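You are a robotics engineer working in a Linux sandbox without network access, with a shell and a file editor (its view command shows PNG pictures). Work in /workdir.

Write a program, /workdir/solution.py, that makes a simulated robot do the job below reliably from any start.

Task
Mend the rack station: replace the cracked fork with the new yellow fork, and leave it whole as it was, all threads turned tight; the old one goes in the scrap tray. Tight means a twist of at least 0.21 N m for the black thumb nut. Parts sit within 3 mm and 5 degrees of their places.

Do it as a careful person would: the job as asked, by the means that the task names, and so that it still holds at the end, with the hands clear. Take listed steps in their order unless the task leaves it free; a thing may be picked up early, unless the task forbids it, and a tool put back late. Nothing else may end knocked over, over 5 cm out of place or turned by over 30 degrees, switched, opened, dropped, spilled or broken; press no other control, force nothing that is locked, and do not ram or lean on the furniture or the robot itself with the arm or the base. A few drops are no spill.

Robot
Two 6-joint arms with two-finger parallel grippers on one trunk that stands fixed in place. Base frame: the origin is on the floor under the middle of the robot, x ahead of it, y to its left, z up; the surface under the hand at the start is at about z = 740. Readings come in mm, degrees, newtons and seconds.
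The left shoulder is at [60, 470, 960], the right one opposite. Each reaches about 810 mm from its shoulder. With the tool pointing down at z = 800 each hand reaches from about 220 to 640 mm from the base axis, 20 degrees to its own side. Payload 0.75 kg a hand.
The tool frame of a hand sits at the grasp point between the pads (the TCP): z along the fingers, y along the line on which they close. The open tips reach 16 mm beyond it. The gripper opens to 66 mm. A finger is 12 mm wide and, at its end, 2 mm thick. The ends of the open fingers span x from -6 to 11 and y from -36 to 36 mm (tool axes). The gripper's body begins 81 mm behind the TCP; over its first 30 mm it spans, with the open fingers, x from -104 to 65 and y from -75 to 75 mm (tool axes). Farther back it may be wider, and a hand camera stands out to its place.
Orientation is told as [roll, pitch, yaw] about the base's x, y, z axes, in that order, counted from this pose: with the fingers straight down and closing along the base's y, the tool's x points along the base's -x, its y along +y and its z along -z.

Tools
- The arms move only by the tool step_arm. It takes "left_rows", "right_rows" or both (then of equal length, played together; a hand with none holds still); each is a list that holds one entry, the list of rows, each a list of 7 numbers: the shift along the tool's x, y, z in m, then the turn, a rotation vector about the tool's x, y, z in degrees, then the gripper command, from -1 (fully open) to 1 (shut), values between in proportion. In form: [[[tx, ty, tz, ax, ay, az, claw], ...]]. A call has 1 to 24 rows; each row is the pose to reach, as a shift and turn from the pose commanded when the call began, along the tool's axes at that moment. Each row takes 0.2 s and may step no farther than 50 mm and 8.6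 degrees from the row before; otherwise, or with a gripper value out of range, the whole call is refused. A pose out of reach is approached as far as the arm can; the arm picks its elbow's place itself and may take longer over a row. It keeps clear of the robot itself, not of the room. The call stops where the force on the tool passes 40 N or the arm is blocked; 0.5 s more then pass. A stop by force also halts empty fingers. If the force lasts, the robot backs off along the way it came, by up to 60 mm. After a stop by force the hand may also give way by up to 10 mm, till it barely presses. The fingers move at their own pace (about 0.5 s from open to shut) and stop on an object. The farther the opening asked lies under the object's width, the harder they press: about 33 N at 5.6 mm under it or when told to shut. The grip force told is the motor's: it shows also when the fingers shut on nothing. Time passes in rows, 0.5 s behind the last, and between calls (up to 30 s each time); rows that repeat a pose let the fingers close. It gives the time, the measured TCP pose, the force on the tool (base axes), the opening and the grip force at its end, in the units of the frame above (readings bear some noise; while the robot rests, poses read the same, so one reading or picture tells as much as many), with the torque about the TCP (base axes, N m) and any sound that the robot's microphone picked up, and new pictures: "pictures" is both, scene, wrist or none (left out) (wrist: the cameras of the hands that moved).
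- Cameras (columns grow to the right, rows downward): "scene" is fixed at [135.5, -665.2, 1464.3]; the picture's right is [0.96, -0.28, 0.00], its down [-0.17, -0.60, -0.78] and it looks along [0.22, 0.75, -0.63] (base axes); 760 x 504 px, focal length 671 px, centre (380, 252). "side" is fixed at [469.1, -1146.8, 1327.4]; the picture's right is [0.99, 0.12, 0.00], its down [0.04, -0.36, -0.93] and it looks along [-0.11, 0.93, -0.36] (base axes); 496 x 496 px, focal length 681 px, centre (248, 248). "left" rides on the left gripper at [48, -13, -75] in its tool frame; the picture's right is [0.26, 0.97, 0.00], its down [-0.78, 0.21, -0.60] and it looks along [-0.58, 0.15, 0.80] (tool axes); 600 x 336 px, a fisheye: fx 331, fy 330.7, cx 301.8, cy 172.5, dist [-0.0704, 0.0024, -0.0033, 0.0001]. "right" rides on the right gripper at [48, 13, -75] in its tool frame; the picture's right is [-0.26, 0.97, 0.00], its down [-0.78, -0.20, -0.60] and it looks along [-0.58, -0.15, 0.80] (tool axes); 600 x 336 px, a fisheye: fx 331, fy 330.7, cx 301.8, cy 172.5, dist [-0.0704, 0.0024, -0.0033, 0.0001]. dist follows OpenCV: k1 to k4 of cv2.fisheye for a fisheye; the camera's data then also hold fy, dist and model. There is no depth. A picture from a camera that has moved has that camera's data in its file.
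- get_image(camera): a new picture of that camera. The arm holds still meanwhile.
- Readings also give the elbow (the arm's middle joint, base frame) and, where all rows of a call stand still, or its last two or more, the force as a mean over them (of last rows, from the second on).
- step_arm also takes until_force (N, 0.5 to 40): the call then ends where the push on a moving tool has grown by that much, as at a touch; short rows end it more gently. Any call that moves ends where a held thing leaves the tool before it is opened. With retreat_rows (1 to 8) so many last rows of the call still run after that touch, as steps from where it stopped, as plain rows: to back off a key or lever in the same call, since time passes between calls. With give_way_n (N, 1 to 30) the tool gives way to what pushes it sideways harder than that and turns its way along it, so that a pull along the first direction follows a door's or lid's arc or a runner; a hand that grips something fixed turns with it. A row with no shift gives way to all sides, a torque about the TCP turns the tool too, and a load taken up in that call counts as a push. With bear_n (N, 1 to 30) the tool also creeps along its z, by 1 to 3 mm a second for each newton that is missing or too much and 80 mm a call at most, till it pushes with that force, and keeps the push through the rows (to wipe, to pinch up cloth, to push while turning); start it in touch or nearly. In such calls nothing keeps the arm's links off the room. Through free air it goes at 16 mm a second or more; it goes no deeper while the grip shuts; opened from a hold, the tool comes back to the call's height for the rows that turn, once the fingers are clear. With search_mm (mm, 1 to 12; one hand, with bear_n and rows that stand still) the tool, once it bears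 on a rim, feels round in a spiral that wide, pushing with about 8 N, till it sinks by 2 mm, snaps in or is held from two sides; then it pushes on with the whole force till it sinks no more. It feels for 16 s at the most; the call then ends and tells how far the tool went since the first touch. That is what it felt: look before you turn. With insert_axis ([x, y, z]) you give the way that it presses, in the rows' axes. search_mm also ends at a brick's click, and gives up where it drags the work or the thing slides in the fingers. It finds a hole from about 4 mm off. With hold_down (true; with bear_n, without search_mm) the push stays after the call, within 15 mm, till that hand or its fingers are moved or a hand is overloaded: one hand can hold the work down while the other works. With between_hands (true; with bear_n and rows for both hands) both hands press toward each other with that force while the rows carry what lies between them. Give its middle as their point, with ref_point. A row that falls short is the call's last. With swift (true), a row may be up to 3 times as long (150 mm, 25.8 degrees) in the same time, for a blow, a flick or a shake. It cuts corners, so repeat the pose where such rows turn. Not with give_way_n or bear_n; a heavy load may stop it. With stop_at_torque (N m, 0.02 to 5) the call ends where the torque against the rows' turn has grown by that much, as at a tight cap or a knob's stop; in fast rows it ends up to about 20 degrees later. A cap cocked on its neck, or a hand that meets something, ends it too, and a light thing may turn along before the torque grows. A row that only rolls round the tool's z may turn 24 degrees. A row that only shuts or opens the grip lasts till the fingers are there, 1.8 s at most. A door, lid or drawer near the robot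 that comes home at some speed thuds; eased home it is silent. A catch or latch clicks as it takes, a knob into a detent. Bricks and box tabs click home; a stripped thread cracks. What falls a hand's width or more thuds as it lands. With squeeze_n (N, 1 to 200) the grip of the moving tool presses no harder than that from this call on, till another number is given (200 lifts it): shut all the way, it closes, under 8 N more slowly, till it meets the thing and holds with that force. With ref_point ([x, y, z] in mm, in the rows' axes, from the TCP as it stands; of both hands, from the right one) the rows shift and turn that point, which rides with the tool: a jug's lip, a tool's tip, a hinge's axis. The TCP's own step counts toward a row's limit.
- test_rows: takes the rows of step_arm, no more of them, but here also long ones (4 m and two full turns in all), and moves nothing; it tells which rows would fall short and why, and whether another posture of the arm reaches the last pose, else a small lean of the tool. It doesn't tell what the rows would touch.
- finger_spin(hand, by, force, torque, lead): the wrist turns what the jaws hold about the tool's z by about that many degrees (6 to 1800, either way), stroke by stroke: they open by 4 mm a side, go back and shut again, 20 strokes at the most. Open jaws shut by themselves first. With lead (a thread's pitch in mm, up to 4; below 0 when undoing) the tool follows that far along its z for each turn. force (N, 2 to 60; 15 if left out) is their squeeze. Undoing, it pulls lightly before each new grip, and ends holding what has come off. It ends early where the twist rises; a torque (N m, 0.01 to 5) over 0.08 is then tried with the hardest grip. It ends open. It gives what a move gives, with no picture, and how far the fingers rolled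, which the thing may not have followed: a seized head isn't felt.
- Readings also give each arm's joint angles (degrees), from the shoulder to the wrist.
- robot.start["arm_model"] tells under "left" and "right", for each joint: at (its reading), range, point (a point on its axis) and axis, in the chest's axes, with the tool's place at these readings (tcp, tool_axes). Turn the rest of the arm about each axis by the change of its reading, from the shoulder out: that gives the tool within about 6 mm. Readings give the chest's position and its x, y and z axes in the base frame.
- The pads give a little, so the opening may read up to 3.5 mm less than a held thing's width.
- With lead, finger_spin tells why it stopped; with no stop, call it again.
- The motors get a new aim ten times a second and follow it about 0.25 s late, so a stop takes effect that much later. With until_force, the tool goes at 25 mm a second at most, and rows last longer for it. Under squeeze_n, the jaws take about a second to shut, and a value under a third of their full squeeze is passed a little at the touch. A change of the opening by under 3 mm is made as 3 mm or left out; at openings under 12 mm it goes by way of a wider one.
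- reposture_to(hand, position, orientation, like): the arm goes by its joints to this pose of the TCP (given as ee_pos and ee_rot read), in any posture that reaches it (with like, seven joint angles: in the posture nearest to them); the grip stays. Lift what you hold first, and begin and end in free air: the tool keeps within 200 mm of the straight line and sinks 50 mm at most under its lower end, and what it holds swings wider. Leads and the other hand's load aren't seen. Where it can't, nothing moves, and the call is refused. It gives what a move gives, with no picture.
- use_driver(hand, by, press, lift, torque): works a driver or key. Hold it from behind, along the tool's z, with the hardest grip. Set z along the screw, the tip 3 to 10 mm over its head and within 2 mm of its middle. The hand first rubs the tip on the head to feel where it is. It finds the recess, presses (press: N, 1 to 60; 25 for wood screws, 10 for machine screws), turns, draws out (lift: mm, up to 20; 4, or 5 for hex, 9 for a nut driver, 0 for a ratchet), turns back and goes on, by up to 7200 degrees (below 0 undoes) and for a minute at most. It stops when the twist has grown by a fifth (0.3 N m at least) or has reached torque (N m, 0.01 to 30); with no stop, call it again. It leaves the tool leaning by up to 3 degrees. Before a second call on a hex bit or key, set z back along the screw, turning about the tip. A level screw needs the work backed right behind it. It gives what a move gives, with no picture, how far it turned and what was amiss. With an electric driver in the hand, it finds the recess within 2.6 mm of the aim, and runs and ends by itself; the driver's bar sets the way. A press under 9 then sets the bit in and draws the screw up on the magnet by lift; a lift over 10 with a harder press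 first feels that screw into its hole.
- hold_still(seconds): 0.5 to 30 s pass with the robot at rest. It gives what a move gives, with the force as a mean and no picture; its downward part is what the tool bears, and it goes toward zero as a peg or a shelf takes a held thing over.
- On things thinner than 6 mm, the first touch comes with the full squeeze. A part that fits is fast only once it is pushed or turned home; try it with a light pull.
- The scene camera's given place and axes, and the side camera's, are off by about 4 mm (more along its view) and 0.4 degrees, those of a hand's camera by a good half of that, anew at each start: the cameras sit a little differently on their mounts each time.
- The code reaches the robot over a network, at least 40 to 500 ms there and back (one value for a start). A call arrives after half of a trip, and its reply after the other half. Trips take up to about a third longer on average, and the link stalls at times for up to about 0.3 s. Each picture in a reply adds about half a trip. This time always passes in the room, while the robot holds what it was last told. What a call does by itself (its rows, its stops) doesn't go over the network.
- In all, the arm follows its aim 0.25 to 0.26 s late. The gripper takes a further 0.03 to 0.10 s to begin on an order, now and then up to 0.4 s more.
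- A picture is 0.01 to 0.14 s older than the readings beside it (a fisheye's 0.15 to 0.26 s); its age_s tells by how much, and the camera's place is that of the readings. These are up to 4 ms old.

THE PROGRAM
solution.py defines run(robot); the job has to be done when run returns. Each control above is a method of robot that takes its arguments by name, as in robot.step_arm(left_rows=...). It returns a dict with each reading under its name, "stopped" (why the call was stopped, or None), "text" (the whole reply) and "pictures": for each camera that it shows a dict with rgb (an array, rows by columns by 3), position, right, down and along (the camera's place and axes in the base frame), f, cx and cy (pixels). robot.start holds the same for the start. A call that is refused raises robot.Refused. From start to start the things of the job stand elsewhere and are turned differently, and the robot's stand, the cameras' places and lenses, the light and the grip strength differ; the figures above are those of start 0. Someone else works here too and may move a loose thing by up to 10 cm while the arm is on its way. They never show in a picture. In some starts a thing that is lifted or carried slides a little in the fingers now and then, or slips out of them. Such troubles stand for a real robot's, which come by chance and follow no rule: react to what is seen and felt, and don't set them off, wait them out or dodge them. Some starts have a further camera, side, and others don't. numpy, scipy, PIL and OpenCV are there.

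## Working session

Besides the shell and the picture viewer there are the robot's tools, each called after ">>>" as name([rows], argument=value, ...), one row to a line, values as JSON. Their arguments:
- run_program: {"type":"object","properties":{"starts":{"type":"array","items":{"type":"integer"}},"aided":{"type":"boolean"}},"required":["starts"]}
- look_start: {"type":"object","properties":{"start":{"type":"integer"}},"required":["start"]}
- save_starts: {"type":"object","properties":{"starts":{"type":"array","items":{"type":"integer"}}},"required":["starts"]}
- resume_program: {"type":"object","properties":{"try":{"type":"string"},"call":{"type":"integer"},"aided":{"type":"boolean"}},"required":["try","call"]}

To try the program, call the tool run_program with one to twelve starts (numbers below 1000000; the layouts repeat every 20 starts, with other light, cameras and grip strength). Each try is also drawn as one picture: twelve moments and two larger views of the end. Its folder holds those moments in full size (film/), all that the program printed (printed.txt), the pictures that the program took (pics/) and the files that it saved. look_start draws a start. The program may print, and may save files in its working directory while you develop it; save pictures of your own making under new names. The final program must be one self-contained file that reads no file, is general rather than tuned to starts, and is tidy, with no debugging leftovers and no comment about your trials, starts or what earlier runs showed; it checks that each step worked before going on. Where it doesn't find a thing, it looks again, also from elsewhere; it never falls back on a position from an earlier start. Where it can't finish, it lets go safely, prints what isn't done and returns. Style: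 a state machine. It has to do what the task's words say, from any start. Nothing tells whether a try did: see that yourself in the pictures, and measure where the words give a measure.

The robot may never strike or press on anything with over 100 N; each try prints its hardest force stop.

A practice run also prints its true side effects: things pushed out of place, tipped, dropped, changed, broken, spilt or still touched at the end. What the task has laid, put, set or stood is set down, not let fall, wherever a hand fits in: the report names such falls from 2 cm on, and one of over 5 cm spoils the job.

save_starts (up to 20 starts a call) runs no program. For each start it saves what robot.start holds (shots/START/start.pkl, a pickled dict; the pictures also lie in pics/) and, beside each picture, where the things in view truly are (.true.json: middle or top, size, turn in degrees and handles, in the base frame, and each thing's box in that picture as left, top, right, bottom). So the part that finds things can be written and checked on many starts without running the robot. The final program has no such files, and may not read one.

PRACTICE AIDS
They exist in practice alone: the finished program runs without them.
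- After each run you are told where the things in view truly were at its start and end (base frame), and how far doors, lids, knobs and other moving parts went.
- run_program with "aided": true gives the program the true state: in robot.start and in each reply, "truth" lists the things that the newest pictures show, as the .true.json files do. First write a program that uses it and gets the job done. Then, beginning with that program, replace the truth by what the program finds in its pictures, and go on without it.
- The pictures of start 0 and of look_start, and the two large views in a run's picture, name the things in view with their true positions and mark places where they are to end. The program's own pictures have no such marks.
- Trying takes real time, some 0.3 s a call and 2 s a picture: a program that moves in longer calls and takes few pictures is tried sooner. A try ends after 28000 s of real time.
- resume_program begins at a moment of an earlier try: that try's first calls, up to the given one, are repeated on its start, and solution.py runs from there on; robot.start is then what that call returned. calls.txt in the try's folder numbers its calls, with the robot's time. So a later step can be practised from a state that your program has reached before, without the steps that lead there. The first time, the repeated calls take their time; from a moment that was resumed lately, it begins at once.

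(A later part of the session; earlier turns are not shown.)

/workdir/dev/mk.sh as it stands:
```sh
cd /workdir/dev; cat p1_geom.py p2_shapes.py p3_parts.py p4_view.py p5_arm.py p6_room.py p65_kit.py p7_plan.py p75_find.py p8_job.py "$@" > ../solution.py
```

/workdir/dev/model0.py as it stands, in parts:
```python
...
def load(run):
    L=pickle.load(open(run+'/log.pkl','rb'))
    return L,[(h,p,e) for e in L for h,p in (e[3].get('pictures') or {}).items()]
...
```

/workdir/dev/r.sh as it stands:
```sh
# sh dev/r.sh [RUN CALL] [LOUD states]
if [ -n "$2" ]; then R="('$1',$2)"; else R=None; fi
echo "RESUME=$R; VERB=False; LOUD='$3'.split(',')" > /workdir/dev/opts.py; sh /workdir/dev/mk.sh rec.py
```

>>> run_program(starts=[30,33,36,39], aided=true)

```text
start 30: the program ran to its end; ended at 1582 s after 791 calls; force stops 0; side effects: none; picture: runs/053_start30/film.png
truly, at the start (base frame, mm): yellow fork middle [400.0, 101.0, 747.0], turned 114.0 degrees; clamp bar middle [455.0, -60.0, 830.0], turned -90.0 degrees; empty tool holder middle [395.0, -60.0, 831.0], turned -90.0 degrees; black thumb nut middle [455.0, -12.0, 845.0], turned -90.0 degrees; black thumb nut middle [455.0, -108.0, 845.0], turned -90.0 degrees; cracked fork middle [425.0, -60.0, 817.0], turned -90.0 degrees; fork scrap top [440.0, -260.0, 744.0], turned -90.0 degrees; rack station leaflet middle [637.0, -60.0, 873.0], turned -90.0 degrees; scrap tray middle [440.0, -260.0, 752.0], turned -90.0 degrees; flange disc middle [355.0, -430.0, 744.0], turned -90.0 degrees
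truly, at the end (base frame, mm): yellow fork middle [425.0, -59.0, 817.0], turned -90.0 degrees; clamp bar middle [456.0, -59.0, 830.0], turned -90.0 degrees; empty tool holder middle [278.0, 205.0, 802.0], turned -90.0 degrees; black thumb nut middle [455.0, -12.0, 845.0], turned 21.0 degrees; black thumb nut middle [455.0, -108.0, 846.0], turned -27.0 degrees; cracked fork middle [438.0, -261.0, 751.0], turned -94.0 degrees; fork scrap top [440.0, -261.0, 744.0], turned -90.0 degrees; rack station leaflet middle [637.0, -60.0, 873.0], turned -90.0 degrees; scrap tray middle [440.0, -261.0, 752.0], turned -90.0 degrees; long sanding strip middle [460.0, -430.0, 763.0], turned 0.0 degrees; flange disc middle [355.0, -430.0, 744.0], turned -90.0 degrees; long sanding strip middle [460.0, -468.0, 763.0], turned 0.0 degrees; long sanding strip middle [460.0, -506.0, 763.0], turned 0.0 degrees; long strip rack middle [460.0, -525.0, 747.0], turned -90.0 degrees; flange disc middle [355.0, -520.0, 744.0], turned -90.0 degrees

start 33: the program ran to its end; ended at 1590 s after 789 calls; force stops 0; side effects: none; picture: runs/053_start33/film.png
truly, at the start (base frame, mm): yellow fork middle [332.0, 199.0, 747.0], turned -132.0 degrees; clamp bar middle [405.0, -10.0, 830.0], turned -90.0 degrees; empty tool holder middle [345.0, -10.0, 831.0], turned -90.0 degrees; black thumb nut middle [405.0, 38.0, 845.0], turned -90.0 degrees; black thumb nut middle [405.0, -58.0, 845.0], turned -90.0 degrees; cracked fork middle [375.0, -10.0, 817.0], turned -90.0 degrees; fork scrap top [390.0, -210.0, 744.0], turned -90.0 degrees; rack station leaflet middle [587.0, -10.0, 873.0], turned -90.0 degrees; scrap tray middle [390.0, -210.0, 752.0], turned -90.0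 degrees; long sanding strip middle [410.0, -380.0, 763.0], turned 0.0 degrees; flange disc middle [305.0, -380.0, 744.0], turned -90.0 degrees; long sanding strip middle [410.0, -418.0, 763.0], turned 0.0 degrees
truly, at the end (base frame, mm): yellow fork middle [375.0, -10.0, 817.0], turned -90.0 degrees; clamp bar middle [405.0, -9.0, 830.0], turned -90.0 degrees; empty tool holder middle [257.0, 259.0, 802.0], turned -90.0 degrees; black thumb nut middle [405.0, 38.0, 845.0], turned -31.0 degrees; black thumb nut middle [405.0, -58.0, 845.0], turned -48.0 degrees; cracked fork middle [389.0, -211.0, 751.0], turned -92.0 degrees; fork scrap top [389.0, -214.0, 744.0], turned -90.0 degrees; rack station leaflet middle [587.0, -10.0, 873.0], turned -90.0 degrees; scrap tray middle [389.0, -214.0, 752.0], turned -90.0 degrees; flange disc middle [305.0, -380.0, 744.0], turned -90.0 degrees; long sanding strip middle [410.0, -380.0, 763.0], turned 0.0 degrees; flange disc middle [305.0, -470.0, 744.0], turned -90.0 degrees; long sanding strip middle [410.0, -418.0, 763.0], turned 0.0 degrees; long sanding strip middle [410.0, -456.0, 763.0], turned 0.0 degrees; long sanding strip middle [410.0, -494.0, 763.0], turned 0.0 degrees; slotted hub middle [295.0, -560.0, 758.0], turned -90.0 degrees
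grasp: the cracked fork has left the hand

start 36: the program ran to its end; ended at 1393 s after 739 calls; force stops 0; side effects: none; picture: runs/053_start36/film.png
truly, at the start (base frame, mm): yellow fork middle [347.0, 228.0, 747.0], turned -45.0 degrees; clamp bar middle [455.0, 40.0, 830.0], turned -90.0 degrees; empty tool holder middle [395.0, 40.0, 831.0], turned -90.0 degrees; black thumb nut middle [455.0, 88.0, 845.0], turned -90.0 degrees; black thumb nut middle [455.0, -8.0, 845.0], turned -90.0 degrees; cracked fork middle [425.0, 40.0, 817.0], turned -90.0 degrees; fork scrap top [440.0, -160.0, 744.0], turned -90.0 degrees; scrap tray middle [440.0, -160.0, 752.0], turned -90.0 degrees; flange disc middle [355.0, -330.0, 744.0], turned -90.0 degrees; long sanding strip middle [460.0, -330.0, 763.0], turned 0.0 degrees; rack station leaflet middle [637.0, 40.0, 873.0], turned -90.0 degrees; long sanding strip middle [460.0, -368.0, 763.0], turned 0.0 degrees; long sanding strip middle [460.0, -406.0, 763.0], turned 0.0 degrees; flange disc middle [355.0, -420.0, 744.0], turned -90.0 degrees; long strip rack middle [460.0, -425.0, 747.0], turned -90.0 degrees; long sanding strip middle [460.0, -444.0, 763.0], turned 0.0 degrees
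truly, at the end (base frame, mm): yellow fork middle [425.0, 40.0, 817.0], turned -90.0 degrees; clamp bar middle [456.0, 39.0, 830.0], turned -90.0 degrees; empty tool holder middle [289.0, 309.0, 802.0], turned -90.0 degrees; black thumb nut middle [455.0, 88.0, 845.0], turned -36.0 degrees; black thumb nut middle [455.0, -8.0, 845.0], turned 86.0 degrees; cracked fork middle [437.0, -159.0, 751.0], turned -90.0 degrees; fork scrap top [440.0, -160.0, 744.0], turned -90.0 degrees; rack station leaflet middle [637.0, 40.0, 873.0], turned -90.0 degrees; scrap tray middle [440.0, -160.0, 752.0], turned -90.0 degrees; flange disc middle [355.0, -330.0, 744.0], turned -90.0 degrees; flange disc middle [355.0, -420.0, 744.0], turned -90.0 degrees; slotted hub middle [345.0, -510.0, 758.0], turned -90.0 degrees; long sanding strip middle [460.0, -330.0, 763.0], turned 0.0 degrees; long sanding strip middle [460.0, -368.0, 763.0], turned 0.0 degrees; long sanding strip middle [460.0, -406.0, 763.0], turned 0.0 degrees; long sanding strip middle [460.0, -444.0, 763.0], turned 0.0 degrees

start 39: the program ran to its end; ended at 1405 s after 769 calls; force stops 0; side effects: none; picture: runs/053_start39/film.png
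truly, at the start (base frame, mm): yellow fork middle [292.0, 43.0, 747.0], turned 0.0 degrees; clamp bar middle [455.0, 40.0, 830.0], turned -90.0 degrees; empty tool holder middle [395.0, 40.0, 831.0], turned -90.0 degrees; black thumb nut middle [455.0, 88.0, 845.0], turned -90.0 degrees; black thumb nut middle [455.0, -8.0, 845.0], turned -90.0 degrees; cracked fork middle [425.0, 40.0, 817.0], turned -90.0 degrees; fork scrap top [440.0, -160.0, 744.0], turned -90.0 degrees; scrap tray middle [440.0, -160.0, 752.0], turned -90.0 degrees; flange disc middle [355.0, -330.0, 744.0], turned -90.0 degrees; long sanding strip middle [460.0, -330.0, 763.0], turned 0.0 degrees; long sanding strip middle [460.0, -368.0, 763.0], turned 0.0 degrees; flange disc middle [355.0, -420.0, 744.0], turned -90.0 degrees; long sanding strip middle [460.0, -406.0, 763.0], turned 0.0 degrees; rack station leaflet middle [637.0, 40.0, 873.0], turned -90.0 degrees; long strip rack middle [460.0, -425.0, 747.0], turned -90.0 degrees; long sanding strip middle [460.0, -444.0, 763.0], turned 0.0 degrees
truly, at the end (base frame, mm): yellow fork middle [425.0, 40.0, 817.0], turned -90.0 degrees; clamp bar middle [455.0, 39.0, 830.0], turned -90.0 degrees; empty tool holder middle [273.0, 308.0, 802.0], turned -91.0 degrees; black thumb nut middle [455.0, 88.0, 845.0], turned -58.0 degrees; black thumb nut middle [455.0, -8.0, 846.0], turned 109.0 degrees; cracked fork middle [437.0, -159.0, 751.0], turned -90.0 degrees; fork scrap top [440.0, -161.0, 744.0], turned -90.0 degrees; rack station leaflet middle [637.0, 40.0, 873.0], turned -90.0 degrees; scrap tray middle [440.0, -161.0, 752.0], turned -90.0 degrees; flange disc middle [355.0, -330.0, 744.0], turned -90.0 degrees; flange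 disc middle [355.0, -420.0, 744.0], turned -90.0 degrees; slotted hub middle [345.0, -510.0, 758.0], turned -90.0 degrees; long sanding strip middle [460.0, -330.0, 763.0], turned 0.0 degrees; long sanding strip middle [460.0, -368.0, 763.0], turned 0.0 degrees; long sanding strip middle [460.0, -406.0, 763.0], turned 0.0 degrees; long sanding strip middle [460.0, -444.0, 763.0], turned 0.0 degrees
```

```bash
cd /workdir && sh dev/r.sh "" "" "" && sh dev/mk.sh && cmp solution.py dev/final_052.py && echo "final restored"; for s in 30 33 36 39; do echo "=== $s"; grep -E "JOB DONE|PROBE|SETBACK|Error" runs/053_start$s/out.txt | cut -c1-260; awk '/TIGHTEN/{f=1;n=0;next} f&&/roll/{a[n++]=$0;next} f&&/==/{for(i=(n>4?n-4:0);i<n;i++)print a[i]; print "--"; f=0}' runs/053_start$s/out.txt | cut -c1-120; done
```

```text
final restored
=== 30
693 JOB DONE 0 []
764 PROBE on the left nut 0:24 0:22 0:12 0:23 0:23 1:29
789 PROBE off the right nut -1:12 -2:12 -4:10 -5:10 -6:8 -8:5^ -10:11^ -11:6^ -12:9^
587   roll 5 got 4.1 T 0.23 e5 0.9 z 125.49 gap 28.80
589   roll 5 got 5.5 T -0.03 e5 0.0 z 132.13 gap 0.00
596   roll 5 got 3.5 T 0.50 e5 1.5 z 122.36 gap 28.80
597   roll 3 got 3.3 T 0.46 e5 1.3 z 122.26 gap 29.00
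--
622   roll 3 got 2.8 T 0.35 e5 1.8 z 119.72 gap 28.10
623   roll 3 got 3.4 T 0.30 e5 1.4 z 119.63 gap 28.10
624   roll 3 got 2.7 T 0.41 e5 1.7 z 119.62 gap 28.10
625   roll 3 got 3.0 T 0.49 e5 1.8 z 119.64 gap 28.10
--
=== 33
266   SETBACK Setback('the cracked fork has left the hand')
691 JOB DONE 1 []
761 PROBE on the right nut 1:11 3:17
787 PROBE off the left nut 0:17 -2:16 -3:13 -5:14 -6:13 -8:8 -9:7 -11:9 -12:7
593   roll 5 got 4.8 T 0.26 e5 1.6 z 118.35 gap 28.30
594   roll 5 got 4.8 T 0.34 e5 1.8 z 118.24 gap 28.30
595   roll 3 got 3.1 T 0.43 e5 1.7 z 118.35 gap 28.30
596   roll 3 got 2.7 T 0.47 e5 2.0 z 118.35 gap 28.30
--
617   roll 3 got 2.9 T 0.27 e5 1.6 z 119.17 gap 28.30
618   roll 5 got 4.9 T 0.36 e5 1.7 z 119.18 gap 28.30
619   roll 3 got 2.8 T 0.43 e5 1.9 z 119.18 gap 28.30
620   roll 3 got 3.2 T 0.53 e5 1.8 z 119.20 gap 28.30
--
=== 36
642 JOB DONE 0 []
712 PROBE on the right nut 1:19^ 2:11
737 PROBE off the left nut 0:35 -2:27 -4:26 -5:23 -7:23 -9:18 -10:16 -12:15
536   roll 5 got 3.4 T 0.31 e5 2.0 z 118.55 gap 28.30
537   roll 3 got 2.9 T 0.39 e5 2.1 z 118.55 gap 28.30
538   roll 3 got 3.1 T 0.41 e5 2.0 z 118.55 gap 28.30
539   roll 3 got 2.6 T 0.48 e5 2.4 z 118.46 gap 28.30
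--
567   roll 3 got 3.3 T 0.38 e5 1.9 z 122.65 gap 29.40
568   roll 3 got 2.8 T 0.39 e5 2.0 z 122.85 gap 29.40
569   roll 3 got 3.0 T 0.41 e5 2.0 z 122.75 gap 29.40
570   roll 3 got 3.3 T 0.45 e5 1.7 z 122.75 gap 29.40
--
=== 39
664 JOB DONE 0 []
735 PROBE on the right nut 1:22^ 2:23^
767 PROBE off the left nut 0:9 0:16 0:21 0:29 0:36 0:39 0:41 -1:43 -1:44 -1:45 -2:42 -2:41 -2:41 -2:41 -3:34 -3:17
539   roll 5 got 5.0 T 0.27 e5 1.7 z 121.27 gap 28.50
540   roll 3 got 2.6 T 0.36 e5 2.1 z 121.27 gap 28.10
541   roll 3 got 3.0 T 0.49 e5 2.2 z 121.23 gap 28.50
542   roll 3 got 3.0 T 0.53 e5 2.2 z 121.24 gap 28.50
--
586   roll 3 got 3.4 T 0.31 e5 1.6 z 120.64 gap 28.90
587   roll 3 got 2.7 T 0.35 e5 1.9 z 120.61 gap 28.90
588   roll 3 got 3.1 T 0.45 e5 1.8 z 120.70 gap 28.90
589   roll 3 got 3.1 T 0.42 e5 1.7 z 120.61 gap 28.90
--
```

```bash
cd /workdir
cat dev/tq.py; cat > dev/ny.py <<'E'
import sys,pickle,glob,numpy as np
from scipy.spatial.transform import Rotation
run,a,b=sys.argv[1],int(sys.argv[2]),int(sys.argv[3])
log=pickle.load(open(glob.glob('/workdir/runs/%s*/log.pkl'%run)[0],'rb'))
last=None
for n in range(a,min(b+1,len(log))):
    if not log[n]: continue
    name,kw,r=log[n]; T=r.get('truth') or []
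    nuts=sorted([t for t in T if 'thumb' in t['name']],key=lambda t:t['centre'][1])
    s=' | '.join('y%d z%d yaw %d t%d'%(t['centre'][1],t['centre'][2],t['yaw'],t['tilt']) for t in nuts)
    s+=''.join(' | %s %s %d t%d'%(t['name'][:5],[int(x) for x in t['centre']],t['yaw'],t['tilt']) for t in T if t['name'] in('clamp bar','yellow fork'))
    side=[k[:-5] for k in kw if k.endswith('_rows')]
    e=''
    if side and side[0]+'_torque' in r:
        sd=side[0]; e='%s gap %.1f Tz %.2f Fz %.0f'%(sd[0],r[sd+'_finger_gap'],r[sd+'_torque'][2],r[sd+'_ft_force'][2])
    if s!=last or len(sys.argv)>4: print(n,'%.0fs'%r.get('time_s',0),name[:4],e,s)
    last=s
E
sed -n '/RUN_DOWN/,$p' runs/053_start30/out.txt | cut -c1-150 | head -90; python dev/ny.py 053_start30 570 800
```

```text
# python dev/tq.py RUN a b : wrist rolls with torque
import pickle,sys,glob,numpy as np
from scipy.spatial.transform import Rotation as R
L=pickle.load(open(glob.glob('/workdir/runs/%s/log.pkl'%sys.argv[1])[0],'rb'))
last={}
for i in range(int(sys.argv[2]),min(int(sys.argv[3])+1,len(L))):
    n,k,r=L[i]
    if n!='step_arm': continue
    s='left' if 'left_rows' in k else 'right'
    z=(R.from_euler('xyz',r[s+'_ee_rot'],degrees=True).as_matrix()@np.diag([-1,1,-1]))[:,2]
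    q=r[s+'_joint angles'][-1]
    t=[(int(t['centre'][2]),int(t['yaw'])) for t in r.get('truth',[]) if 'thumb' in t['name']]
    if r[s+'_finger_gap']<35: print(i,s[0],'row %.0f'%k[s+'_rows'][0][-1][5],'dq %.1f'%(q-last.get(s,q)),'T %.2f'%(-np.dot(r[s+'_torque'],z)),'gap',r[s+'_finger_gap'],r[s+'_finger_force'],'S' if r['stopped'] else '',t)
    last[s]=q
423 RUN_DOWN
458 == the right nut right grip [2] ~24 495 TABLE -> SEAT [  0. -48.] t=927
472 LOWER_ON
491   placed [ 0. -1.  8.  0. -0.  0.] true-belief [0 1 0] yaw 0 tilt 0/0
491 == the right nut right grip [] ~0 578 SEAT -> SEAT [  0. -48.] t=991
498 RUN_DOWN
554 == the left nut left grip [] ~10 586 SEAT -> SEAT [ 0. 48.] t=1127
563 TIGHTEN
565   gauge 0.86 76 h 1.00 saw 0.83
569   roll 160 got 159.4 T 0.11 e5 0.5 z 116.53 gap 28.30
572   gauge 0.86 85 h 0.32 saw 0.54
576   roll 160 got 159.5 T 0.12 e5 0.4 z 120.87 gap 28.70
579   gauge 0.84 84 h -0.08 saw 0.07
584   roll 160 got 159.4 T 0.11 e5 0.6 z 125.27 gap 29.00
586   roll 160 got 89.7 T 0.01 e5 -0.0 z 125.46 gap 28.60
587   roll 5 got 4.1 T 0.23 e5 0.9 z 125.49 gap 28.80
588   ! stopped in row 1 (left hand): the held thing left the tool; the commanded pose is now the  
589   ! stopped in row 1 (left hand): the held thing left the tool; the commanded pose is now the  
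589   roll 5 got 5.5 T -0.03 e5 0.0 z 132.13 gap 0.00
592   gauge 0.73 84 h -0.87 saw 0.31
596   roll 5 got 3.5 T 0.50 e5 1.5 z 122.36 gap 28.80
597   roll 3 got 3.3 T 0.46 e5 1.3 z 122.26 gap 29.00
599 == the right nut right grip [] ~0 578 SEAT -> SEAT [  0. -48.] t=1232
610 TIGHTEN
612   gauge 0.68 83 h -0.92 saw -0.47
616   roll 160 got 17.0 T -0.03 e5 0.7 z 119.73 gap 28.30
617   roll 5 got 4.2 T 0.25 e5 1.5 z 119.82 gap 28.30
618   roll 5 got 5.0 T 0.30 e5 1.5 z 119.81 gap 28.30
619   roll 3 got 3.2 T 0.32 e5 1.4 z 119.74 gap 28.10
620   roll 3 got 3.0 T 0.32 e5 1.4 z 119.64 gap 28.10
621   roll 3 got 2.8 T 0.35 e5 1.6 z 119.73 gap 28.10
622   roll 3 got 2.8 T 0.35 e5 1.8 z 119.72 gap 28.10
623   roll 3 got 3.4 T 0.30 e5 1.4 z 119.63 gap 28.10
624   roll 3 got 2.7 T 0.41 e5 1.7 z 119.62 gap 28.10
625   roll 3 got 3.0 T 0.49 e5 1.8 z 119.64 gap 28.10
627 == the tool holder right grip [2] ~20 496 TABLE -> SEAT [-60.   0.] t=1275
641 SLIDE_IN
684   placed [ 0.6  0.8  0.   0.   0.  -0.2] true-belief [0 0 0] yaw 0 tilt 0/0
684 INSPECT
692 RETIRE
693 JOB DONE 0 []
693 == the tool holder left grip [3] ~20 557 SEAT -> TABLE [-178.8  266.6] t=1417
746 == the left nut left grip [] ~10 586 SEAT -> TABLE [  7.4 119.8] t=1514
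764 PROBE on the left nut 0:24 0:22 0:12 0:23 0:23 1:29
766 == the right nut right grip [] ~0 578 SEAT -> TABLE [-96.3 -99.2] t=1543
789 PROBE off the right nut -1:12 -2:12 -4:10 -5:10 -6:8 -8:5^ -10:11^ -11:6^ -12:9^
791 END t=1582 setbacks 0 ['the tool holder']
570 1166s step l gap 44.2 Tz 0.02 Fz 0 y-108 z846 yaw -1 t0 | y-12 z847 yaw 80 t0 | yello [425, -59, 817] -90 t0 | clamp [456, -59, 830] -90 t0
575 1178s step l gap 29.4 Tz -0.07 Fz 0 y-108 z846 yaw -1 t0 | y-12 z847 yaw 81 t0 | yello [425, -59, 817] -90 t0 | clamp [456, -59, 830] -90 t0
576 1183s step l gap 28.7 Tz 0.08 Fz 2 y-108 z846 yaw -1 t0 | y-12 z846 yaw -75 t0 | yello [425, -59, 817] -90 t0 | clamp [456, -59, 830] -90 t0
584 1207s step l gap 29.0 Tz 0.06 Fz 4 y-108 z846 yaw -1 t0 | y-12 z846 yaw 123 t0 | yello [425, -59, 817] -90 t0 | clamp [456, -59, 830] -90 t0
585 1210s step l gap 28.6 Tz -0.04 Fz 0 y-108 z846 yaw 0 t0 | y-12 z845 yaw 23 t0 | yello [425, -59, 817] -90 t0 | clamp [456, -59, 830] -90 t0
597 1229s step l gap 29.0 Tz 0.40 Fz -0 y-108 z846 yaw 0 t0 | y-12 z845 yaw 22 t0 | yello [425, -59, 817] -90 t0 | clamp [456, -59, 830] -90 t0
615 1263s step r gap 28.3 Tz -0.17 Fz 0 y-108 z846 yaw -13 t0 | y-12 z845 yaw 22 t0 | yello [425, -59, 817] -90 t0 | clamp [456, -59, 830] -90 t0
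617 1265s step r gap 28.3 Tz 0.25 Fz 2 y-108 z846 yaw -17 t0 | y-12 z845 yaw 22 t0 | yello [425, -59, 817] -90 t0 | clamp [456, -59, 830] -90 t0
618 1266s step r gap 28.3 Tz 0.29 Fz 2 y-108 z846 yaw -21 t0 | y-12 z845 yaw 22 t0 | yello [425, -59, 817] -90 t0 | clamp [456, -59, 830] -90 t0
619 1266s step r gap 28.1 Tz 0.31 Fz 3 y-108 z846 yaw -24 t0 | y-12 z845 yaw 22 t0 | yello [425, -59, 817] -90 t0 | clamp [456, -59, 830] -90 t0
620 1268s step r gap 28.1 Tz 0.32 Fz 6 y-108 z846 yaw -26 t0 | y-12 z845 yaw 22 t0 | yello [425, -59, 817] -90 t0 | clamp [456, -59, 830] -90 t0
621 1268s step r gap 28.1 Tz 0.34 Fz 0 y-108 z846 yaw -29 t0 | y-12 z845 yaw 22 t0 | yello [425, -59, 817] -90 t0 | clamp [456, -59, 830] -90 t0
622 1269s step r gap 28.1 Tz 0.34 Fz 2 y-108 z846 yaw -32 t0 | y-12 z845 yaw 22 t0 | yello [425, -59, 817] -90 t0 | clamp [456, -59, 830] -90 t0
623 1270s step r gap 28.1 Tz 0.31 Fz 7 y-108 z846 yaw -34 t0 | y-12 z845 yaw 22 t0 | yello [425, -59, 817] -90 t0 | clamp [456, -59, 830] -90 t0
624 1271s step r gap 28.1 Tz 0.40 Fz 1 y-108 z846 yaw -37 t0 | y-12 z845 yaw 22 t0 | yello [425, -59, 817] -90 t0 | clamp [456, -59, 830] -90 t0
625 1272s step r gap 28.1 Tz 0.48 Fz 1 y-108 z846 yaw -39 t0 | y-12 z845 yaw 22 t0 | yello [425, -59, 817] -90 t0 | clamp [456, -59, 830] -90 t0
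675 1373s step r gap 29.1 Tz -0.02 Fz -4 y-108 z845 yaw -39 t0 | y-12 z845 yaw 22 t0 | yello [425, -59, 817] -90 t0 | clamp [456, -59, 830] -90 t0
764 1540s step l gap 29.5 Tz 0.28 Fz 3 y-108 z845 yaw -39 t0 | y-12 z845 yaw 21 t0 | yello [425, -59, 817] -90 t0 | clamp [456, -59, 830] -90 t0
781 1572s step r gap 28.4 Tz -0.13 Fz 1 y-108 z845 yaw -38 t0 | y-12 z845 yaw 21 t0 | yello [425, -59, 817] -90 t0 | clamp [456, -59, 830] -90 t0
782 1573s step r gap 28.4 Tz -0.12 Fz 4 y-108 z845 yaw -37 t0 | y-12 z845 yaw 21 t0 | yello [425, -59, 817] -90 t0 | clamp [456, -59, 830] -90 t0
783 1574s step r gap 28.4 Tz -0.10 Fz 2 y-108 z845 yaw -35 t0 | y-12 z845 yaw 21 t0 | yello [425, -59, 817] -90 t0 | clamp [456, -59, 830] -90 t0
784 1575s step r gap 28.4 Tz -0.10 Fz 3 y-108 z845 yaw -34 t0 | y-12 z845 yaw 21 t0 | yello [425, -59, 817] -90 t0 | clamp [456, -59, 830] -90 t0
785 1576s step r gap 28.4 Tz -0.07 Fz 4 y-108 z845 yaw -33 t0 | y-12 z845 yaw 21 t0 | yello [425, -59, 817] -90 t0 | clamp [456, -59, 830] -90 t0
786 1576s step r gap 28.4 Tz -0.05 Fz 3 y-108 z846 yaw -31 t0 | y-12 z845 yaw 21 t0 | yello [425, -59, 817] -90 t0 | clamp [456, -59, 830] -90 t0
787 1578s step r gap 28.4 Tz -0.10 Fz 3 y-108 z846 yaw -29 t0 | y-12 z845 yaw 21 t0 | yello [425, -59, 817] -90 t0 | clamp [456, -59, 830] -90 t0
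788 1578s step r gap 28.4 Tz -0.05 Fz 4 y-108 z846 yaw -28 t0 | y-12 z845 yaw 21 t0 | yello [425, -59, 817] -90 t0 | clamp [456, -59, 830] -90 t0
789 1579s step r gap 28.3 Tz -0.08 Fz 4 y-108 z846 yaw -27 t0 | y-12 z845 yaw 21 t0 | yello [425, -59, 817] -90 t0 | clamp [456, -59, 830] -90 t0
```

```bash
cd /workdir && for s in 33 36 39; do echo "=== $s"; sed -n '/TIGHTEN/,$p' runs/053_start$s/out.txt | grep -v gauge | cut -c1-110 | grep -v "roll [35] "; a=$(grep -m1 TIGHTEN runs/053_start$s/out.txt | cut -d' ' -f1); python dev/ny.py 053_start$s $((a+10)) 900 | sed 's/yello//;s/clamp//;s/ t0//g;s/step//' | cut -c1-150; done
```

```text
=== 33
573 TIGHTEN
578   roll 160 got 159.4 T 0.06 e5 1.0 z 123.08 gap 28.30
579   roll 160 got 160.3 T 0.10 e5 0.7 z 122.64 gap 28.30
584   roll 160 got 159.5 T 0.06 e5 0.5 z 120.14 gap 28.80
585   roll 160 got 160.1 T 0.01 e5 0.4 z 119.65 gap 28.80
591   roll 160 got 28.5 T -0.10 e5 0.3 z 118.38 gap 28.60
598 == the right nut right grip [] ~0 542 SEAT -> SEAT [  0. -48.] t=1228
608 TIGHTEN
615   roll 160 got 16.5 T -0.01 e5 1.0 z 119.16 gap 28.30
622 == the tool holder right grip [0] ~0 546 TABLE -> SEAT [-60.   0.] t=1270
634 SLIDE_IN
678   placed [ 0.2  0.2  0.  -0.   0.  -0.3] true-belief [0 0 0] yaw 1 tilt 0/0
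678 INSPECT
690 RETIRE
691 JOB DONE 1 []
691 == the tool holder left grip [0] ~0 563 SEAT -> TABLE [-148.7  270.7] t=1418
710   held 0.70 220 [-12.2   0.9   0.2  -0.6 -11.1  -0.5] true-belief [-1  0  1] yaw 1 tilt 13/12
743 == the right nut right grip [] ~0 542 SEAT -> TABLE [-75.4 -89.6] t=1509
761 PROBE on the right nut 1:11 3:17
763 == the left nut left grip [] ~0 561 SEAT -> TABLE [ 30.7 149.9] t=1549
787 PROBE off the left nut 0:17 -2:16 -3:13 -5:14 -6:13 -8:8 -9:7 -11:9 -12:7
789 END t=1590 setbacks 1 ['the tool holder']
583 1202s  l gap 28.8 Tz -0.02 Fz 2 y-58 z846 yaw -12 | y38 z847 yaw -47 |  [375, -10, 817] -90 |  [405, -9, 830] -90
584 1206s  l gap 28.8 Tz 0.05 Fz -0 y-58 z846 yaw -12 | y38 z846 yaw 153 |  [375, -10, 817] -90 |  [405, -9, 830] -90
585 1211s  l gap 28.8 Tz 0.01 Fz -1 y-58 z846 yaw -12 | y38 z846 yaw -7 |  [375, -10, 817] -90 |  [405, -9, 830] -90
590 1220s  l gap 28.6 Tz -0.17 Fz -0 y-58 z846 yaw -12 | y38 z845 yaw -30 |  [375, -10, 817] -90 |  [405, -9, 830] -90
592 1222s  l gap 28.3 Tz 0.20 Fz 5 y-58 z846 yaw -12 | y38 z845 yaw -32 |  [375, -10, 817] -90 |  [405, -9, 830] -90
593 1223s  l gap 28.3 Tz 0.26 Fz -1 y-58 z846 yaw -12 | y38 z845 yaw -36 |  [375, -10, 817] -90 |  [405, -9, 830] -90
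594 1224s  l gap 28.3 Tz 0.34 Fz 5 y-58 z846 yaw -12 | y38 z845 yaw -39 |  [375, -10, 817] -90 |  [405, -9, 830] -90
595 1225s  l gap 28.3 Tz 0.43 Fz 0 y-58 z846 yaw -12 | y38 z845 yaw -41 |  [375, -10, 817] -90 |  [405, -9, 830] -90
596 1226s  l gap 28.3 Tz 0.47 Fz -0 y-58 z846 yaw -12 | y38 z845 yaw -43 |  [375, -10, 817] -90 |  [405, -9, 830] -90
614 1262s  r gap 28.3 Tz -0.20 Fz -3 y-58 z846 yaw -28 | y38 z845 yaw -43 |  [375, -10, 817] -90 |  [405, -9, 830] -90
616 1264s  r gap 28.3 Tz 0.28 Fz 3 y-58 z846 yaw -33 | y38 z845 yaw -43 |  [375, -10, 817] -90 |  [405, -9, 830] -90
617 1265s  r gap 28.3 Tz 0.27 Fz 2 y-58 z846 yaw -36 | y38 z845 yaw -43 |  [375, -10, 817] -90 |  [405, -9, 830] -90
618 1265s  r gap 28.3 Tz 0.36 Fz 2 y-58 z846 yaw -40 | y38 z845 yaw -43 |  [375, -10, 817] -90 |  [405, -9, 830] -90
619 1266s  r gap 28.3 Tz 0.43 Fz 2 y-58 z846 yaw -43 | y38 z845 yaw -43 |  [375, -10, 817] -90 |  [405, -9, 830] -90
620 1267s  r gap 28.3 Tz 0.53 Fz 1 y-58 z845 yaw -45 | y38 z845 yaw -43 |  [375, -10, 817] -90 |  [405, -9, 830] -90
621 1268s  r gap 44.4 Tz 0.04 Fz -0 y-58 z845 yaw -46 | y38 z845 yaw -43 |  [375, -10, 817] -90 |  [405, -9, 830] -90
759 1544s  r gap 28.3 Tz -0.02 Fz 3 y-58 z845 yaw -45 | y38 z845 yaw -43 |  [375, -10, 817] -90 |  [405, -9, 830] -90
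760 1545s  r gap 28.3 Tz 0.12 Fz 4 y-58 z845 yaw -46 | y38 z845 yaw -43 |  [375, -10, 817] -90 |  [405, -9, 830] -90
761 1546s  r gap 28.3 Tz 0.16 Fz 0 y-58 z845 yaw -48 | y38 z845 yaw -43 |  [375, -10, 817] -90 |  [405, -9, 830] -90
780 1581s  l gap 28.3 Tz -0.16 Fz -1 y-58 z845 yaw -48 | y38 z845 yaw -41 |  [375, -10, 817] -90 |  [405, -9, 830] -90
781 1582s  l gap 28.3 Tz -0.13 Fz 5 y-58 z845 yaw -48 | y38 z845 yaw -40 |  [375, -10, 817] -90 |  [405, -9, 830] -90
782 1583s  l gap 28.3 Tz -0.14 Fz 4 y-58 z845 yaw -48 | y38 z845 yaw -38 |  [375, -10, 817] -90 |  [405, -9, 830] -90
783 1584s  l gap 28.3 Tz -0.13 Fz 4 y-58 z845 yaw -48 | y38 z845 yaw -37 |  [375, -10, 817] -90 |  [405, -9, 830] -90
784 1584s  l gap 28.3 Tz -0.08 Fz 5 y-58 z845 yaw -48 | y38 z845 yaw -35 |  [375, -10, 817] -90 |  [405, -9, 830] -90
785 1585s  l gap 28.3 Tz -0.07 Fz 2 y-58 z845 yaw -48 | y38 z845 yaw -34 |  [375, -10, 817] -90 |  [405, -9, 830] -90
786 1586s  l gap 28.3 Tz -0.09 Fz 3 y-58 z845 yaw -48 | y38 z845 yaw -32 |  [375, -10, 817] -90 |  [405, -9, 830] -90
787 1587s  l gap 28.3 Tz -0.07 Fz 5 y-58 z845 yaw -48 | y38 z845 yaw -31 |  [375, -10, 817] -90 |  [405, -9, 830] -90
=== 36
521 TIGHTEN
527   roll 160 got 159.6 T 0.08 e5 0.6 z 120.79 gap 29.00
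528   roll 160 got 159.7 T 0.10 e5 0.9 z 119.81 gap 29.00
533   roll 160 got 159.3 T 0.04 e5 0.7 z 119.15 gap 28.30
535   roll 160 got 129.1 T -0.13 e5 0.4 z 118.55 gap 28.30
541 == the right nut right grip [] ~5 601 SEAT -> SEAT [  0. -48.] t=1048
551 TIGHTEN
559   roll 160 got 18.4 T -0.08 e5 0.7 z 122.65 gap 29.00
572 == the tool holder left grip [0] ~0 558 TABLE -> SEAT [-60.   0.] t=1095
587 SLIDE_IN
631   placed [ 0.3 -0.2  0.  -0.  -0.   0. ] true-belief [0 0 0] yaw -0 tilt 0/0
631 INSPECT
641 RETIRE
642 JOB DONE 0 []
642 == the tool holder left grip [0] ~0 558 SEAT -> TABLE [-165.8  269.5] t=1235
663   held 0.63 222 [-9.2  1.3 -0.1 -1.  -8.6 -1.1] true-belief [0 0 0] yaw 1 tilt 10/9
696 == the right nut right grip [] ~6 599 SEAT -> TABLE [-149.4 -210.4] t=1324
712 PROBE on the right nut 1:19^ 2:11
714 == the left nut left grip [] ~0 568 SEAT -> TABLE [-45.4 119.9] t=1355
737 PROBE off the left nut 0:35 -2:27 -4:26 -5:23 -7:23 -9:18 -10:16 -12:15
739 END t=1392 setbacks 0 ['the tool holder']
531 0s get_  y-8 z846 yaw 143 | y88 z846 yaw -113 |  [425, 40, 817] -90 |  [456, 39, 830] -90
532 1032s  l gap 28.3 Tz -0.09 Fz 3 y-8 z846 yaw 143 | y88 z846 yaw -112 |  [425, 40, 817] -90 |  [456, 39, 830] -90
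533 1037s  l gap 28.3 Tz 0.04 Fz -1 y-8 z846 yaw 143 | y88 z846 yaw 89 |  [425, 40, 817] -90 |  [456, 39, 830] -90
534 1042s  l gap 28.3 Tz -0.25 Fz 0 y-8 z846 yaw 143 | y88 z845 yaw -39 |  [425, 40, 817] -90 |  [456, 39, 830] -90
536 1043s  l gap 28.3 Tz 0.31 Fz 5 y-8 z846 yaw 143 | y88 z845 yaw -42 |  [425, 40, 817] -90 |  [456, 39, 830] -90
537 1044s  l gap 28.3 Tz 0.39 Fz 3 y-8 z846 yaw 143 | y88 z845 yaw -44 |  [425, 40, 817] -90 |  [456, 39, 830] -90
538 1044s  l gap 28.3 Tz 0.41 Fz 3 y-8 z846 yaw 143 | y88 z845 yaw -46 |  [425, 40, 817] -90 |  [456, 39, 830] -90
539 1045s  l gap 28.3 Tz 0.48 Fz 5 y-8 z846 yaw 143 | y88 z845 yaw -48 |  [425, 40, 817] -90 |  [456, 39, 830] -90
558 1083s  r gap 29.0 Tz -0.15 Fz -0 y-8 z846 yaw 124 | y88 z845 yaw -48 |  [425, 40, 817] -90 |  [456, 39, 830] -90
559 1084s  r gap 29.0 Tz -0.09 Fz 5 y-8 z846 yaw 125 | y88 z845 yaw -48 |  [425, 40, 817] -90 |  [456, 39, 830] -90
560 1085s  r gap 29.0 Tz 0.25 Fz 5 y-8 z846 yaw 121 | y88 z845 yaw -48 |  [425, 40, 817] -90 |  [456, 39, 830] -90
561 1086s  r gap 29.0 Tz 0.22 Fz -0 y-8 z846 yaw 118 | y88 z845 yaw -48 |  [425, 40, 817] -90 |  [456, 39, 830] -90
562 1086s  r gap 29.0 Tz 0.25 Fz -0 y-8 z846 yaw 113 | y88 z845 yaw -48 |  [425, 40, 817] -90 |  [456, 39, 830] -90
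563 1087s  r gap 29.0 Tz 0.23 Fz 0 y-8 z846 yaw 110 | y88 z845 yaw -48 |  [425, 40, 817] -90 |  [456, 39, 830] -90
564 1088s  r gap 29.4 Tz 0.28 Fz -0 y-8 z846 yaw 105 | y88 z845 yaw -48 |  [425, 40, 817] -90 |  [456, 39, 830] -90
565 1089s  r gap 29.4 Tz 0.27 Fz -1 y-8 z846 yaw 102 | y88 z845 yaw -48 |  [425, 40, 817] -90 |  [456, 39, 830] -90
566 1090s  r gap 29.4 Tz 0.28 Fz 0 y-8 z846 yaw 99 | y88 z845 yaw -48 |  [425, 40, 817] -90 |  [456, 39, 830] -90
567 1090s  r gap 29.4 Tz 0.35 Fz 3 y-8 z846 yaw 96 | y88 z845 yaw -48 |  [425, 40, 817] -90 |  [456, 39, 830] -90
568 1091s  r gap 29.4 Tz 0.37 Fz -0 y-8 z846 yaw 94 | y88 z845 yaw -48 |  [425, 40, 817] -90 |  [456, 39, 830] -90
569 1092s  r gap 29.4 Tz 0.39 Fz 4 y-8 z846 yaw 91 | y88 z845 yaw -48 |  [425, 40, 817] -90 |  [456, 39, 830] -90
570 1093s  r gap 29.4 Tz 0.43 Fz 2 y-8 z846 yaw 88 | y88 z845 yaw -48 |  [425, 40, 817] -90 |  [456, 39, 830] -90
711 1351s  r gap 29.7 Tz 0.18 Fz 0 y-8 z846 yaw 87 | y88 z845 yaw -48 |  [425, 40, 817] -90 |  [456, 39, 830] -90
712 1352s  r gap 29.7 Tz 0.10 Fz 3 y-8 z845 yaw 86 | y88 z845 yaw -48 |  [425, 40, 817] -90 |  [456, 39, 830] -90
731 1385s  l gap 28.7 Tz -0.27 Fz 3 y-8 z845 yaw 86 | y88 z845 yaw -46 |  [425, 40, 817] -90 |  [456, 39, 830] -90
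732 1386s  l gap 28.7 Tz -0.26 Fz 2 y-8 z845 yaw 86 | y88 z845 yaw -44 |  [425, 40, 817] -90 |  [456, 39, 830] -90
733 1387s  l gap 28.7 Tz -0.23 Fz 3 y-8 z845 yaw 86 | y88 z845 yaw -43 |  [425, 40, 817] -90 |  [456, 39, 830] -90
734 1388s  l gap 28.7 Tz -0.24 Fz 3 y-8 z845 yaw 86 | y88 z845 yaw -41 |  [425, 40, 817] -90 |  [456, 39, 830] -90
735 1388s  l gap 28.7 Tz -0.18 Fz 1 y-8 z845 yaw 86 | y88 z845 yaw -39 |  [425, 40, 817] -90 |  [456, 39, 830] -90
736 1389s  l gap 28.7 Tz -0.17 Fz 1 y-8 z845 yaw 86 | y88 z845 yaw -38 |  [425, 40, 817] -90 |  [456, 39, 830] -90
737 1390s  l gap 28.7 Tz -0.16 Fz 0 y-8 z845 yaw 86 | y88 z845 yaw -36 |  [425, 40, 817] -90 |  [456, 39, 830] -90
=== 39
514 TIGHTEN
519   roll 160 got 159.7 T 0.06 e5 0.2 z 120.72 gap 28.50
520   roll 160 got 159.9 T 0.08 e5 0.2 z 120.23 gap 28.10
526   roll 160 got 159.4 T 0.08 e5 0.5 z 119.25 gap 28.90
528   roll 160 got 146.1 T -0.05 e5 0.1 z 118.65 gap 28.90
544 == the right nut right grip [] ~8 581 SEAT -> SEAT [  0. -48.] t=1025
555 TIGHTEN
561   roll 160 got 18.5 T 0.11 e5 0.9 z 121.93 gap 28.90
591 == the tool holder left grip [0] ~0 554 TABLE -> SEAT [-60.   0.] t=1087
608 SLIDE_IN
652   placed [ 0.2 -0.3  0.  -0.   0.  -0.6] true-belief [ 0 -1  0] yaw -0 tilt 0/0
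652 INSPECT
663 RETIRE
664 JOB DONE 0 []
664 == the tool holder left grip [0] ~0 554 SEAT -> TABLE [-180.3  269.8] t=1234
687   held 0.65 207 [-8.4  1.5 -0.3 -1.2 -7.9 -1. ] true-belief [ 0 -1  0] yaw 0 tilt 8/8
719 == the right nut right grip [] ~8 583 SEAT -> TABLE [-149.7 -210.2] t=1331
735 PROBE on the right nut 1:22^ 2:23^
737 == the left nut left grip [] ~0 562 SEAT -> TABLE [-45.2 119.9] t=1363
767 PROBE off the left nut 0:9 0:16 0:21 0:29 0:36 0:39 0:41 -1:43 -1:44 -1:45 -2:42 -2:41 -2:41 -2:41 -3:34 -
769 END t=1404 setbacks 0 ['the tool holder']
524 993s  l gap 44.1 Tz 0.00 Fz 0 y-8 z846 yaw -168 | y88 z846 yaw -100 |  [425, 40, 817] -90 |  [456, 39, 830] -90
526 1000s  l gap 28.9 Tz 0.08 Fz 1 y-8 z846 yaw -168 | y88 z846 yaw 100 |  [425, 40, 817] -90 |  [456, 39, 830] -90
527 1004s  l gap 28.9 Tz -0.17 Fz 1 y-8 z846 yaw -168 | y88 z845 yaw -48 |  [425, 40, 817] -90 |  [456, 39, 830] -90
529 1006s  l gap 28.9 Tz 0.41 Fz 2 y-8 z846 yaw -168 | y88 z845 yaw -51 |  [425, 40, 817] -90 |  [456, 39, 830] -90
530 1007s  l gap 28.9 Tz 0.40 Fz 5 y-8 z846 yaw -168 | y88 z845 yaw -54 |  [425, 40, 817] -90 |  [456, 39, 830] -90
531 1008s  l gap 28.9 Tz 0.40 Fz 4 y-8 z846 yaw -168 | y88 z845 yaw -56 |  [425, 40, 817] -90 |  [456, 39, 830] -90
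532 1008s  l gap 28.9 Tz 0.40 Fz 5 y-8 z846 yaw -168 | y88 z845 yaw -57 |  [425, 40, 817] -90 |  [456, 39, 830] -90
540 1022s  l gap 28.1 Tz 0.36 Fz 2 y-8 z846 yaw -168 | y88 z845 yaw -58 |  [425, 40, 817] -90 |  [456, 39, 830] -90
541 1022s  l gap 28.5 Tz 0.49 Fz 4 y-8 z846 yaw -168 | y88 z845 yaw -59 |  [425, 40, 817] -90 |  [456, 39, 830] -90
542 1023s  l gap 28.5 Tz 0.53 Fz 1 y-8 z846 yaw -168 | y88 z845 yaw -61 |  [425, 40, 817] -90 |  [456, 39, 830] -90
560 1056s  r gap 28.9 Tz -0.11 Fz -1 y-8 z846 yaw 176 | y88 z845 yaw -61 |  [425, 40, 817] -90 |  [456, 39, 830] -90
562 1057s  r gap 28.9 Tz 0.18 Fz 1 y-8 z846 yaw 171 | y88 z845 yaw -61 |  [425, 40, 817] -90 |  [456, 39, 830] -90
563 1058s  r gap 28.9 Tz 0.23 Fz -1 y-8 z846 yaw 167 | y88 z845 yaw -61 |  [425, 40, 817] -90 |  [456, 39, 830] -90
564 1059s  r gap 28.9 Tz 0.16 Fz 3 y-8 z846 yaw 164 | y88 z845 yaw -61 |  [425, 40, 817] -90 |  [456, 39, 830] -90
565 1060s  r gap 28.9 Tz 0.23 Fz 3 y-8 z846 yaw 159 | y88 z845 yaw -61 |  [425, 40, 817] -90 |  [456, 39, 830] -90
566 1061s  r gap 28.9 Tz 0.24 Fz 4 y-8 z846 yaw 156 | y88 z845 yaw -61 |  [425, 40, 817] -90 |  [456, 39, 830] -90
567 1062s  r gap 28.9 Tz 0.21 Fz 7 y-8 z846 yaw 153 | y88 z845 yaw -61 |  [425, 40, 817] -90 |  [456, 39, 830] -90
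568 1062s  r gap 28.9 Tz 0.23 Fz 0 y-8 z846 yaw 150 | y88 z845 yaw -61 |  [425, 40, 817] -90 |  [456, 39, 830] -90
569 1063s  r gap 28.9 Tz 0.25 Fz 0 y-8 z846 yaw 148 | y88 z845 yaw -61 |  [425, 40, 817] -90 |  [456, 39, 830] -90
570 1064s  r gap 28.9 Tz 0.27 Fz 0 y-8 z846 yaw 145 | y88 z845 yaw -61 |  [425, 40, 817] -90 |  [456, 39, 830] -90
571 1065s  r gap 28.9 Tz 0.25 Fz 0 y-8 z846 yaw 142 | y88 z845 yaw -61 |  [425, 40, 817] -90 |  [456, 39, 830] -90
572 1066s  r gap 28.9 Tz 0.27 Fz 0 y-8 z846 yaw 139 | y88 z845 yaw -61 |  [425, 40, 817] -90 |  [456, 39, 830] -90
573 1066s  r gap 28.9 Tz 0.33 Fz -0 y-8 z846 yaw 136 | y88 z845 yaw -61 |  [425, 40, 817] -90 |  [456, 39, 830] -90
574 1067s  r gap 28.9 Tz 0.32 Fz -0 y-8 z846 yaw 133 | y88 z845 yaw -61 |  [425, 40, 817] -90 |  [456, 39, 830] -90
575 1068s  r gap 29.2 Tz 0.31 Fz 8 y-8 z846 yaw 130 | y88 z845 yaw -61 |  [425, 40, 817] -90 |  [456, 39, 830] -90
576 1069s  r gap 29.2 Tz 0.29 Fz 0 y-8 z846 yaw 127 | y88 z845 yaw -61 |  [425, 40, 817] -90 |  [456, 39, 830] -90
583 1079s  r gap 28.5 Tz 0.32 Fz 0 y-8 z846 yaw 126 | y88 z845 yaw -61 |  [425, 40, 817] -90 |  [456, 39, 830] -90
584 1080s  r gap 28.5 Tz 0.32 Fz 5 y-8 z846 yaw 125 | y88 z845 yaw -61 |  [425, 40, 817] -90 |  [456, 39, 830] -90
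585 1081s  r gap 28.5 Tz 0.37 Fz 1 y-8 z846 yaw 123 | y88 z845 yaw -61 |  [425, 40, 817] -90 |  [455, 39, 830] -90
586 1082s  r gap 28.9 Tz 0.24 Fz 6 y-8 z846 yaw 120 | y88 z845 yaw -61 |  [425, 40, 817] -90 |  [455, 39, 830] -90
587 1083s  r gap 28.9 Tz 0.29 Fz 2 y-8 z846 yaw 118 | y88 z845 yaw -61 |  [425, 40, 817] -90 |  [455, 39, 830] -90
588 1084s  r gap 28.9 Tz 0.39 Fz 1 y-8 z846 yaw 115 | y88 z845 yaw -61 |  [425, 40, 817] -90 |  [455, 39, 830] -90
589 1084s  r gap 28.9 Tz 0.36 Fz 0 y-8 z846 yaw 112 | y88 z845 yaw -61 |  [425, 40, 817] -90 |  [455, 39, 830] -90
734 1359s  r gap 29.6 Tz 0.19 Fz 4 y-8 z846 yaw 111 | y88 z845 yaw -61 |  [425, 40, 817] -90 |  [455, 39, 830] -90
735 1360s  r gap 29.6 Tz 0.20 Fz 2 y-8 z846 yaw 110 | y88 z845 yaw -61 |  [425, 40, 817] -90 |  [455, 39, 830] -90
736 1361s  r gap 43.7 Tz 0.03 Fz -0 y-8 z846 yaw 109 | y88 z845 yaw -61 |  [425, 40, 817] -90 |  [455, 39, 830] -90
759 1395s  l gap 28.5 Tz -0.43 Fz 4 y-8 z846 yaw 109 | y88 z845 yaw -60 |  [425, 40, 817] -90 |  [455, 39, 830] -90
762 1398s  l gap 28.5 Tz -0.42 Fz 4 y-8 z846 yaw 109 | y88 z845 yaw -59 |  [425, 40, 817] -90 |  [455, 39, 830] -90
766 1401s  l gap 28.5 Tz -0.34 Fz 4 y-8 z846 yaw 109 | y88 z845 yaw -58 |  [425, 40, 817] -90 |  [455, 39, 830] -90
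```

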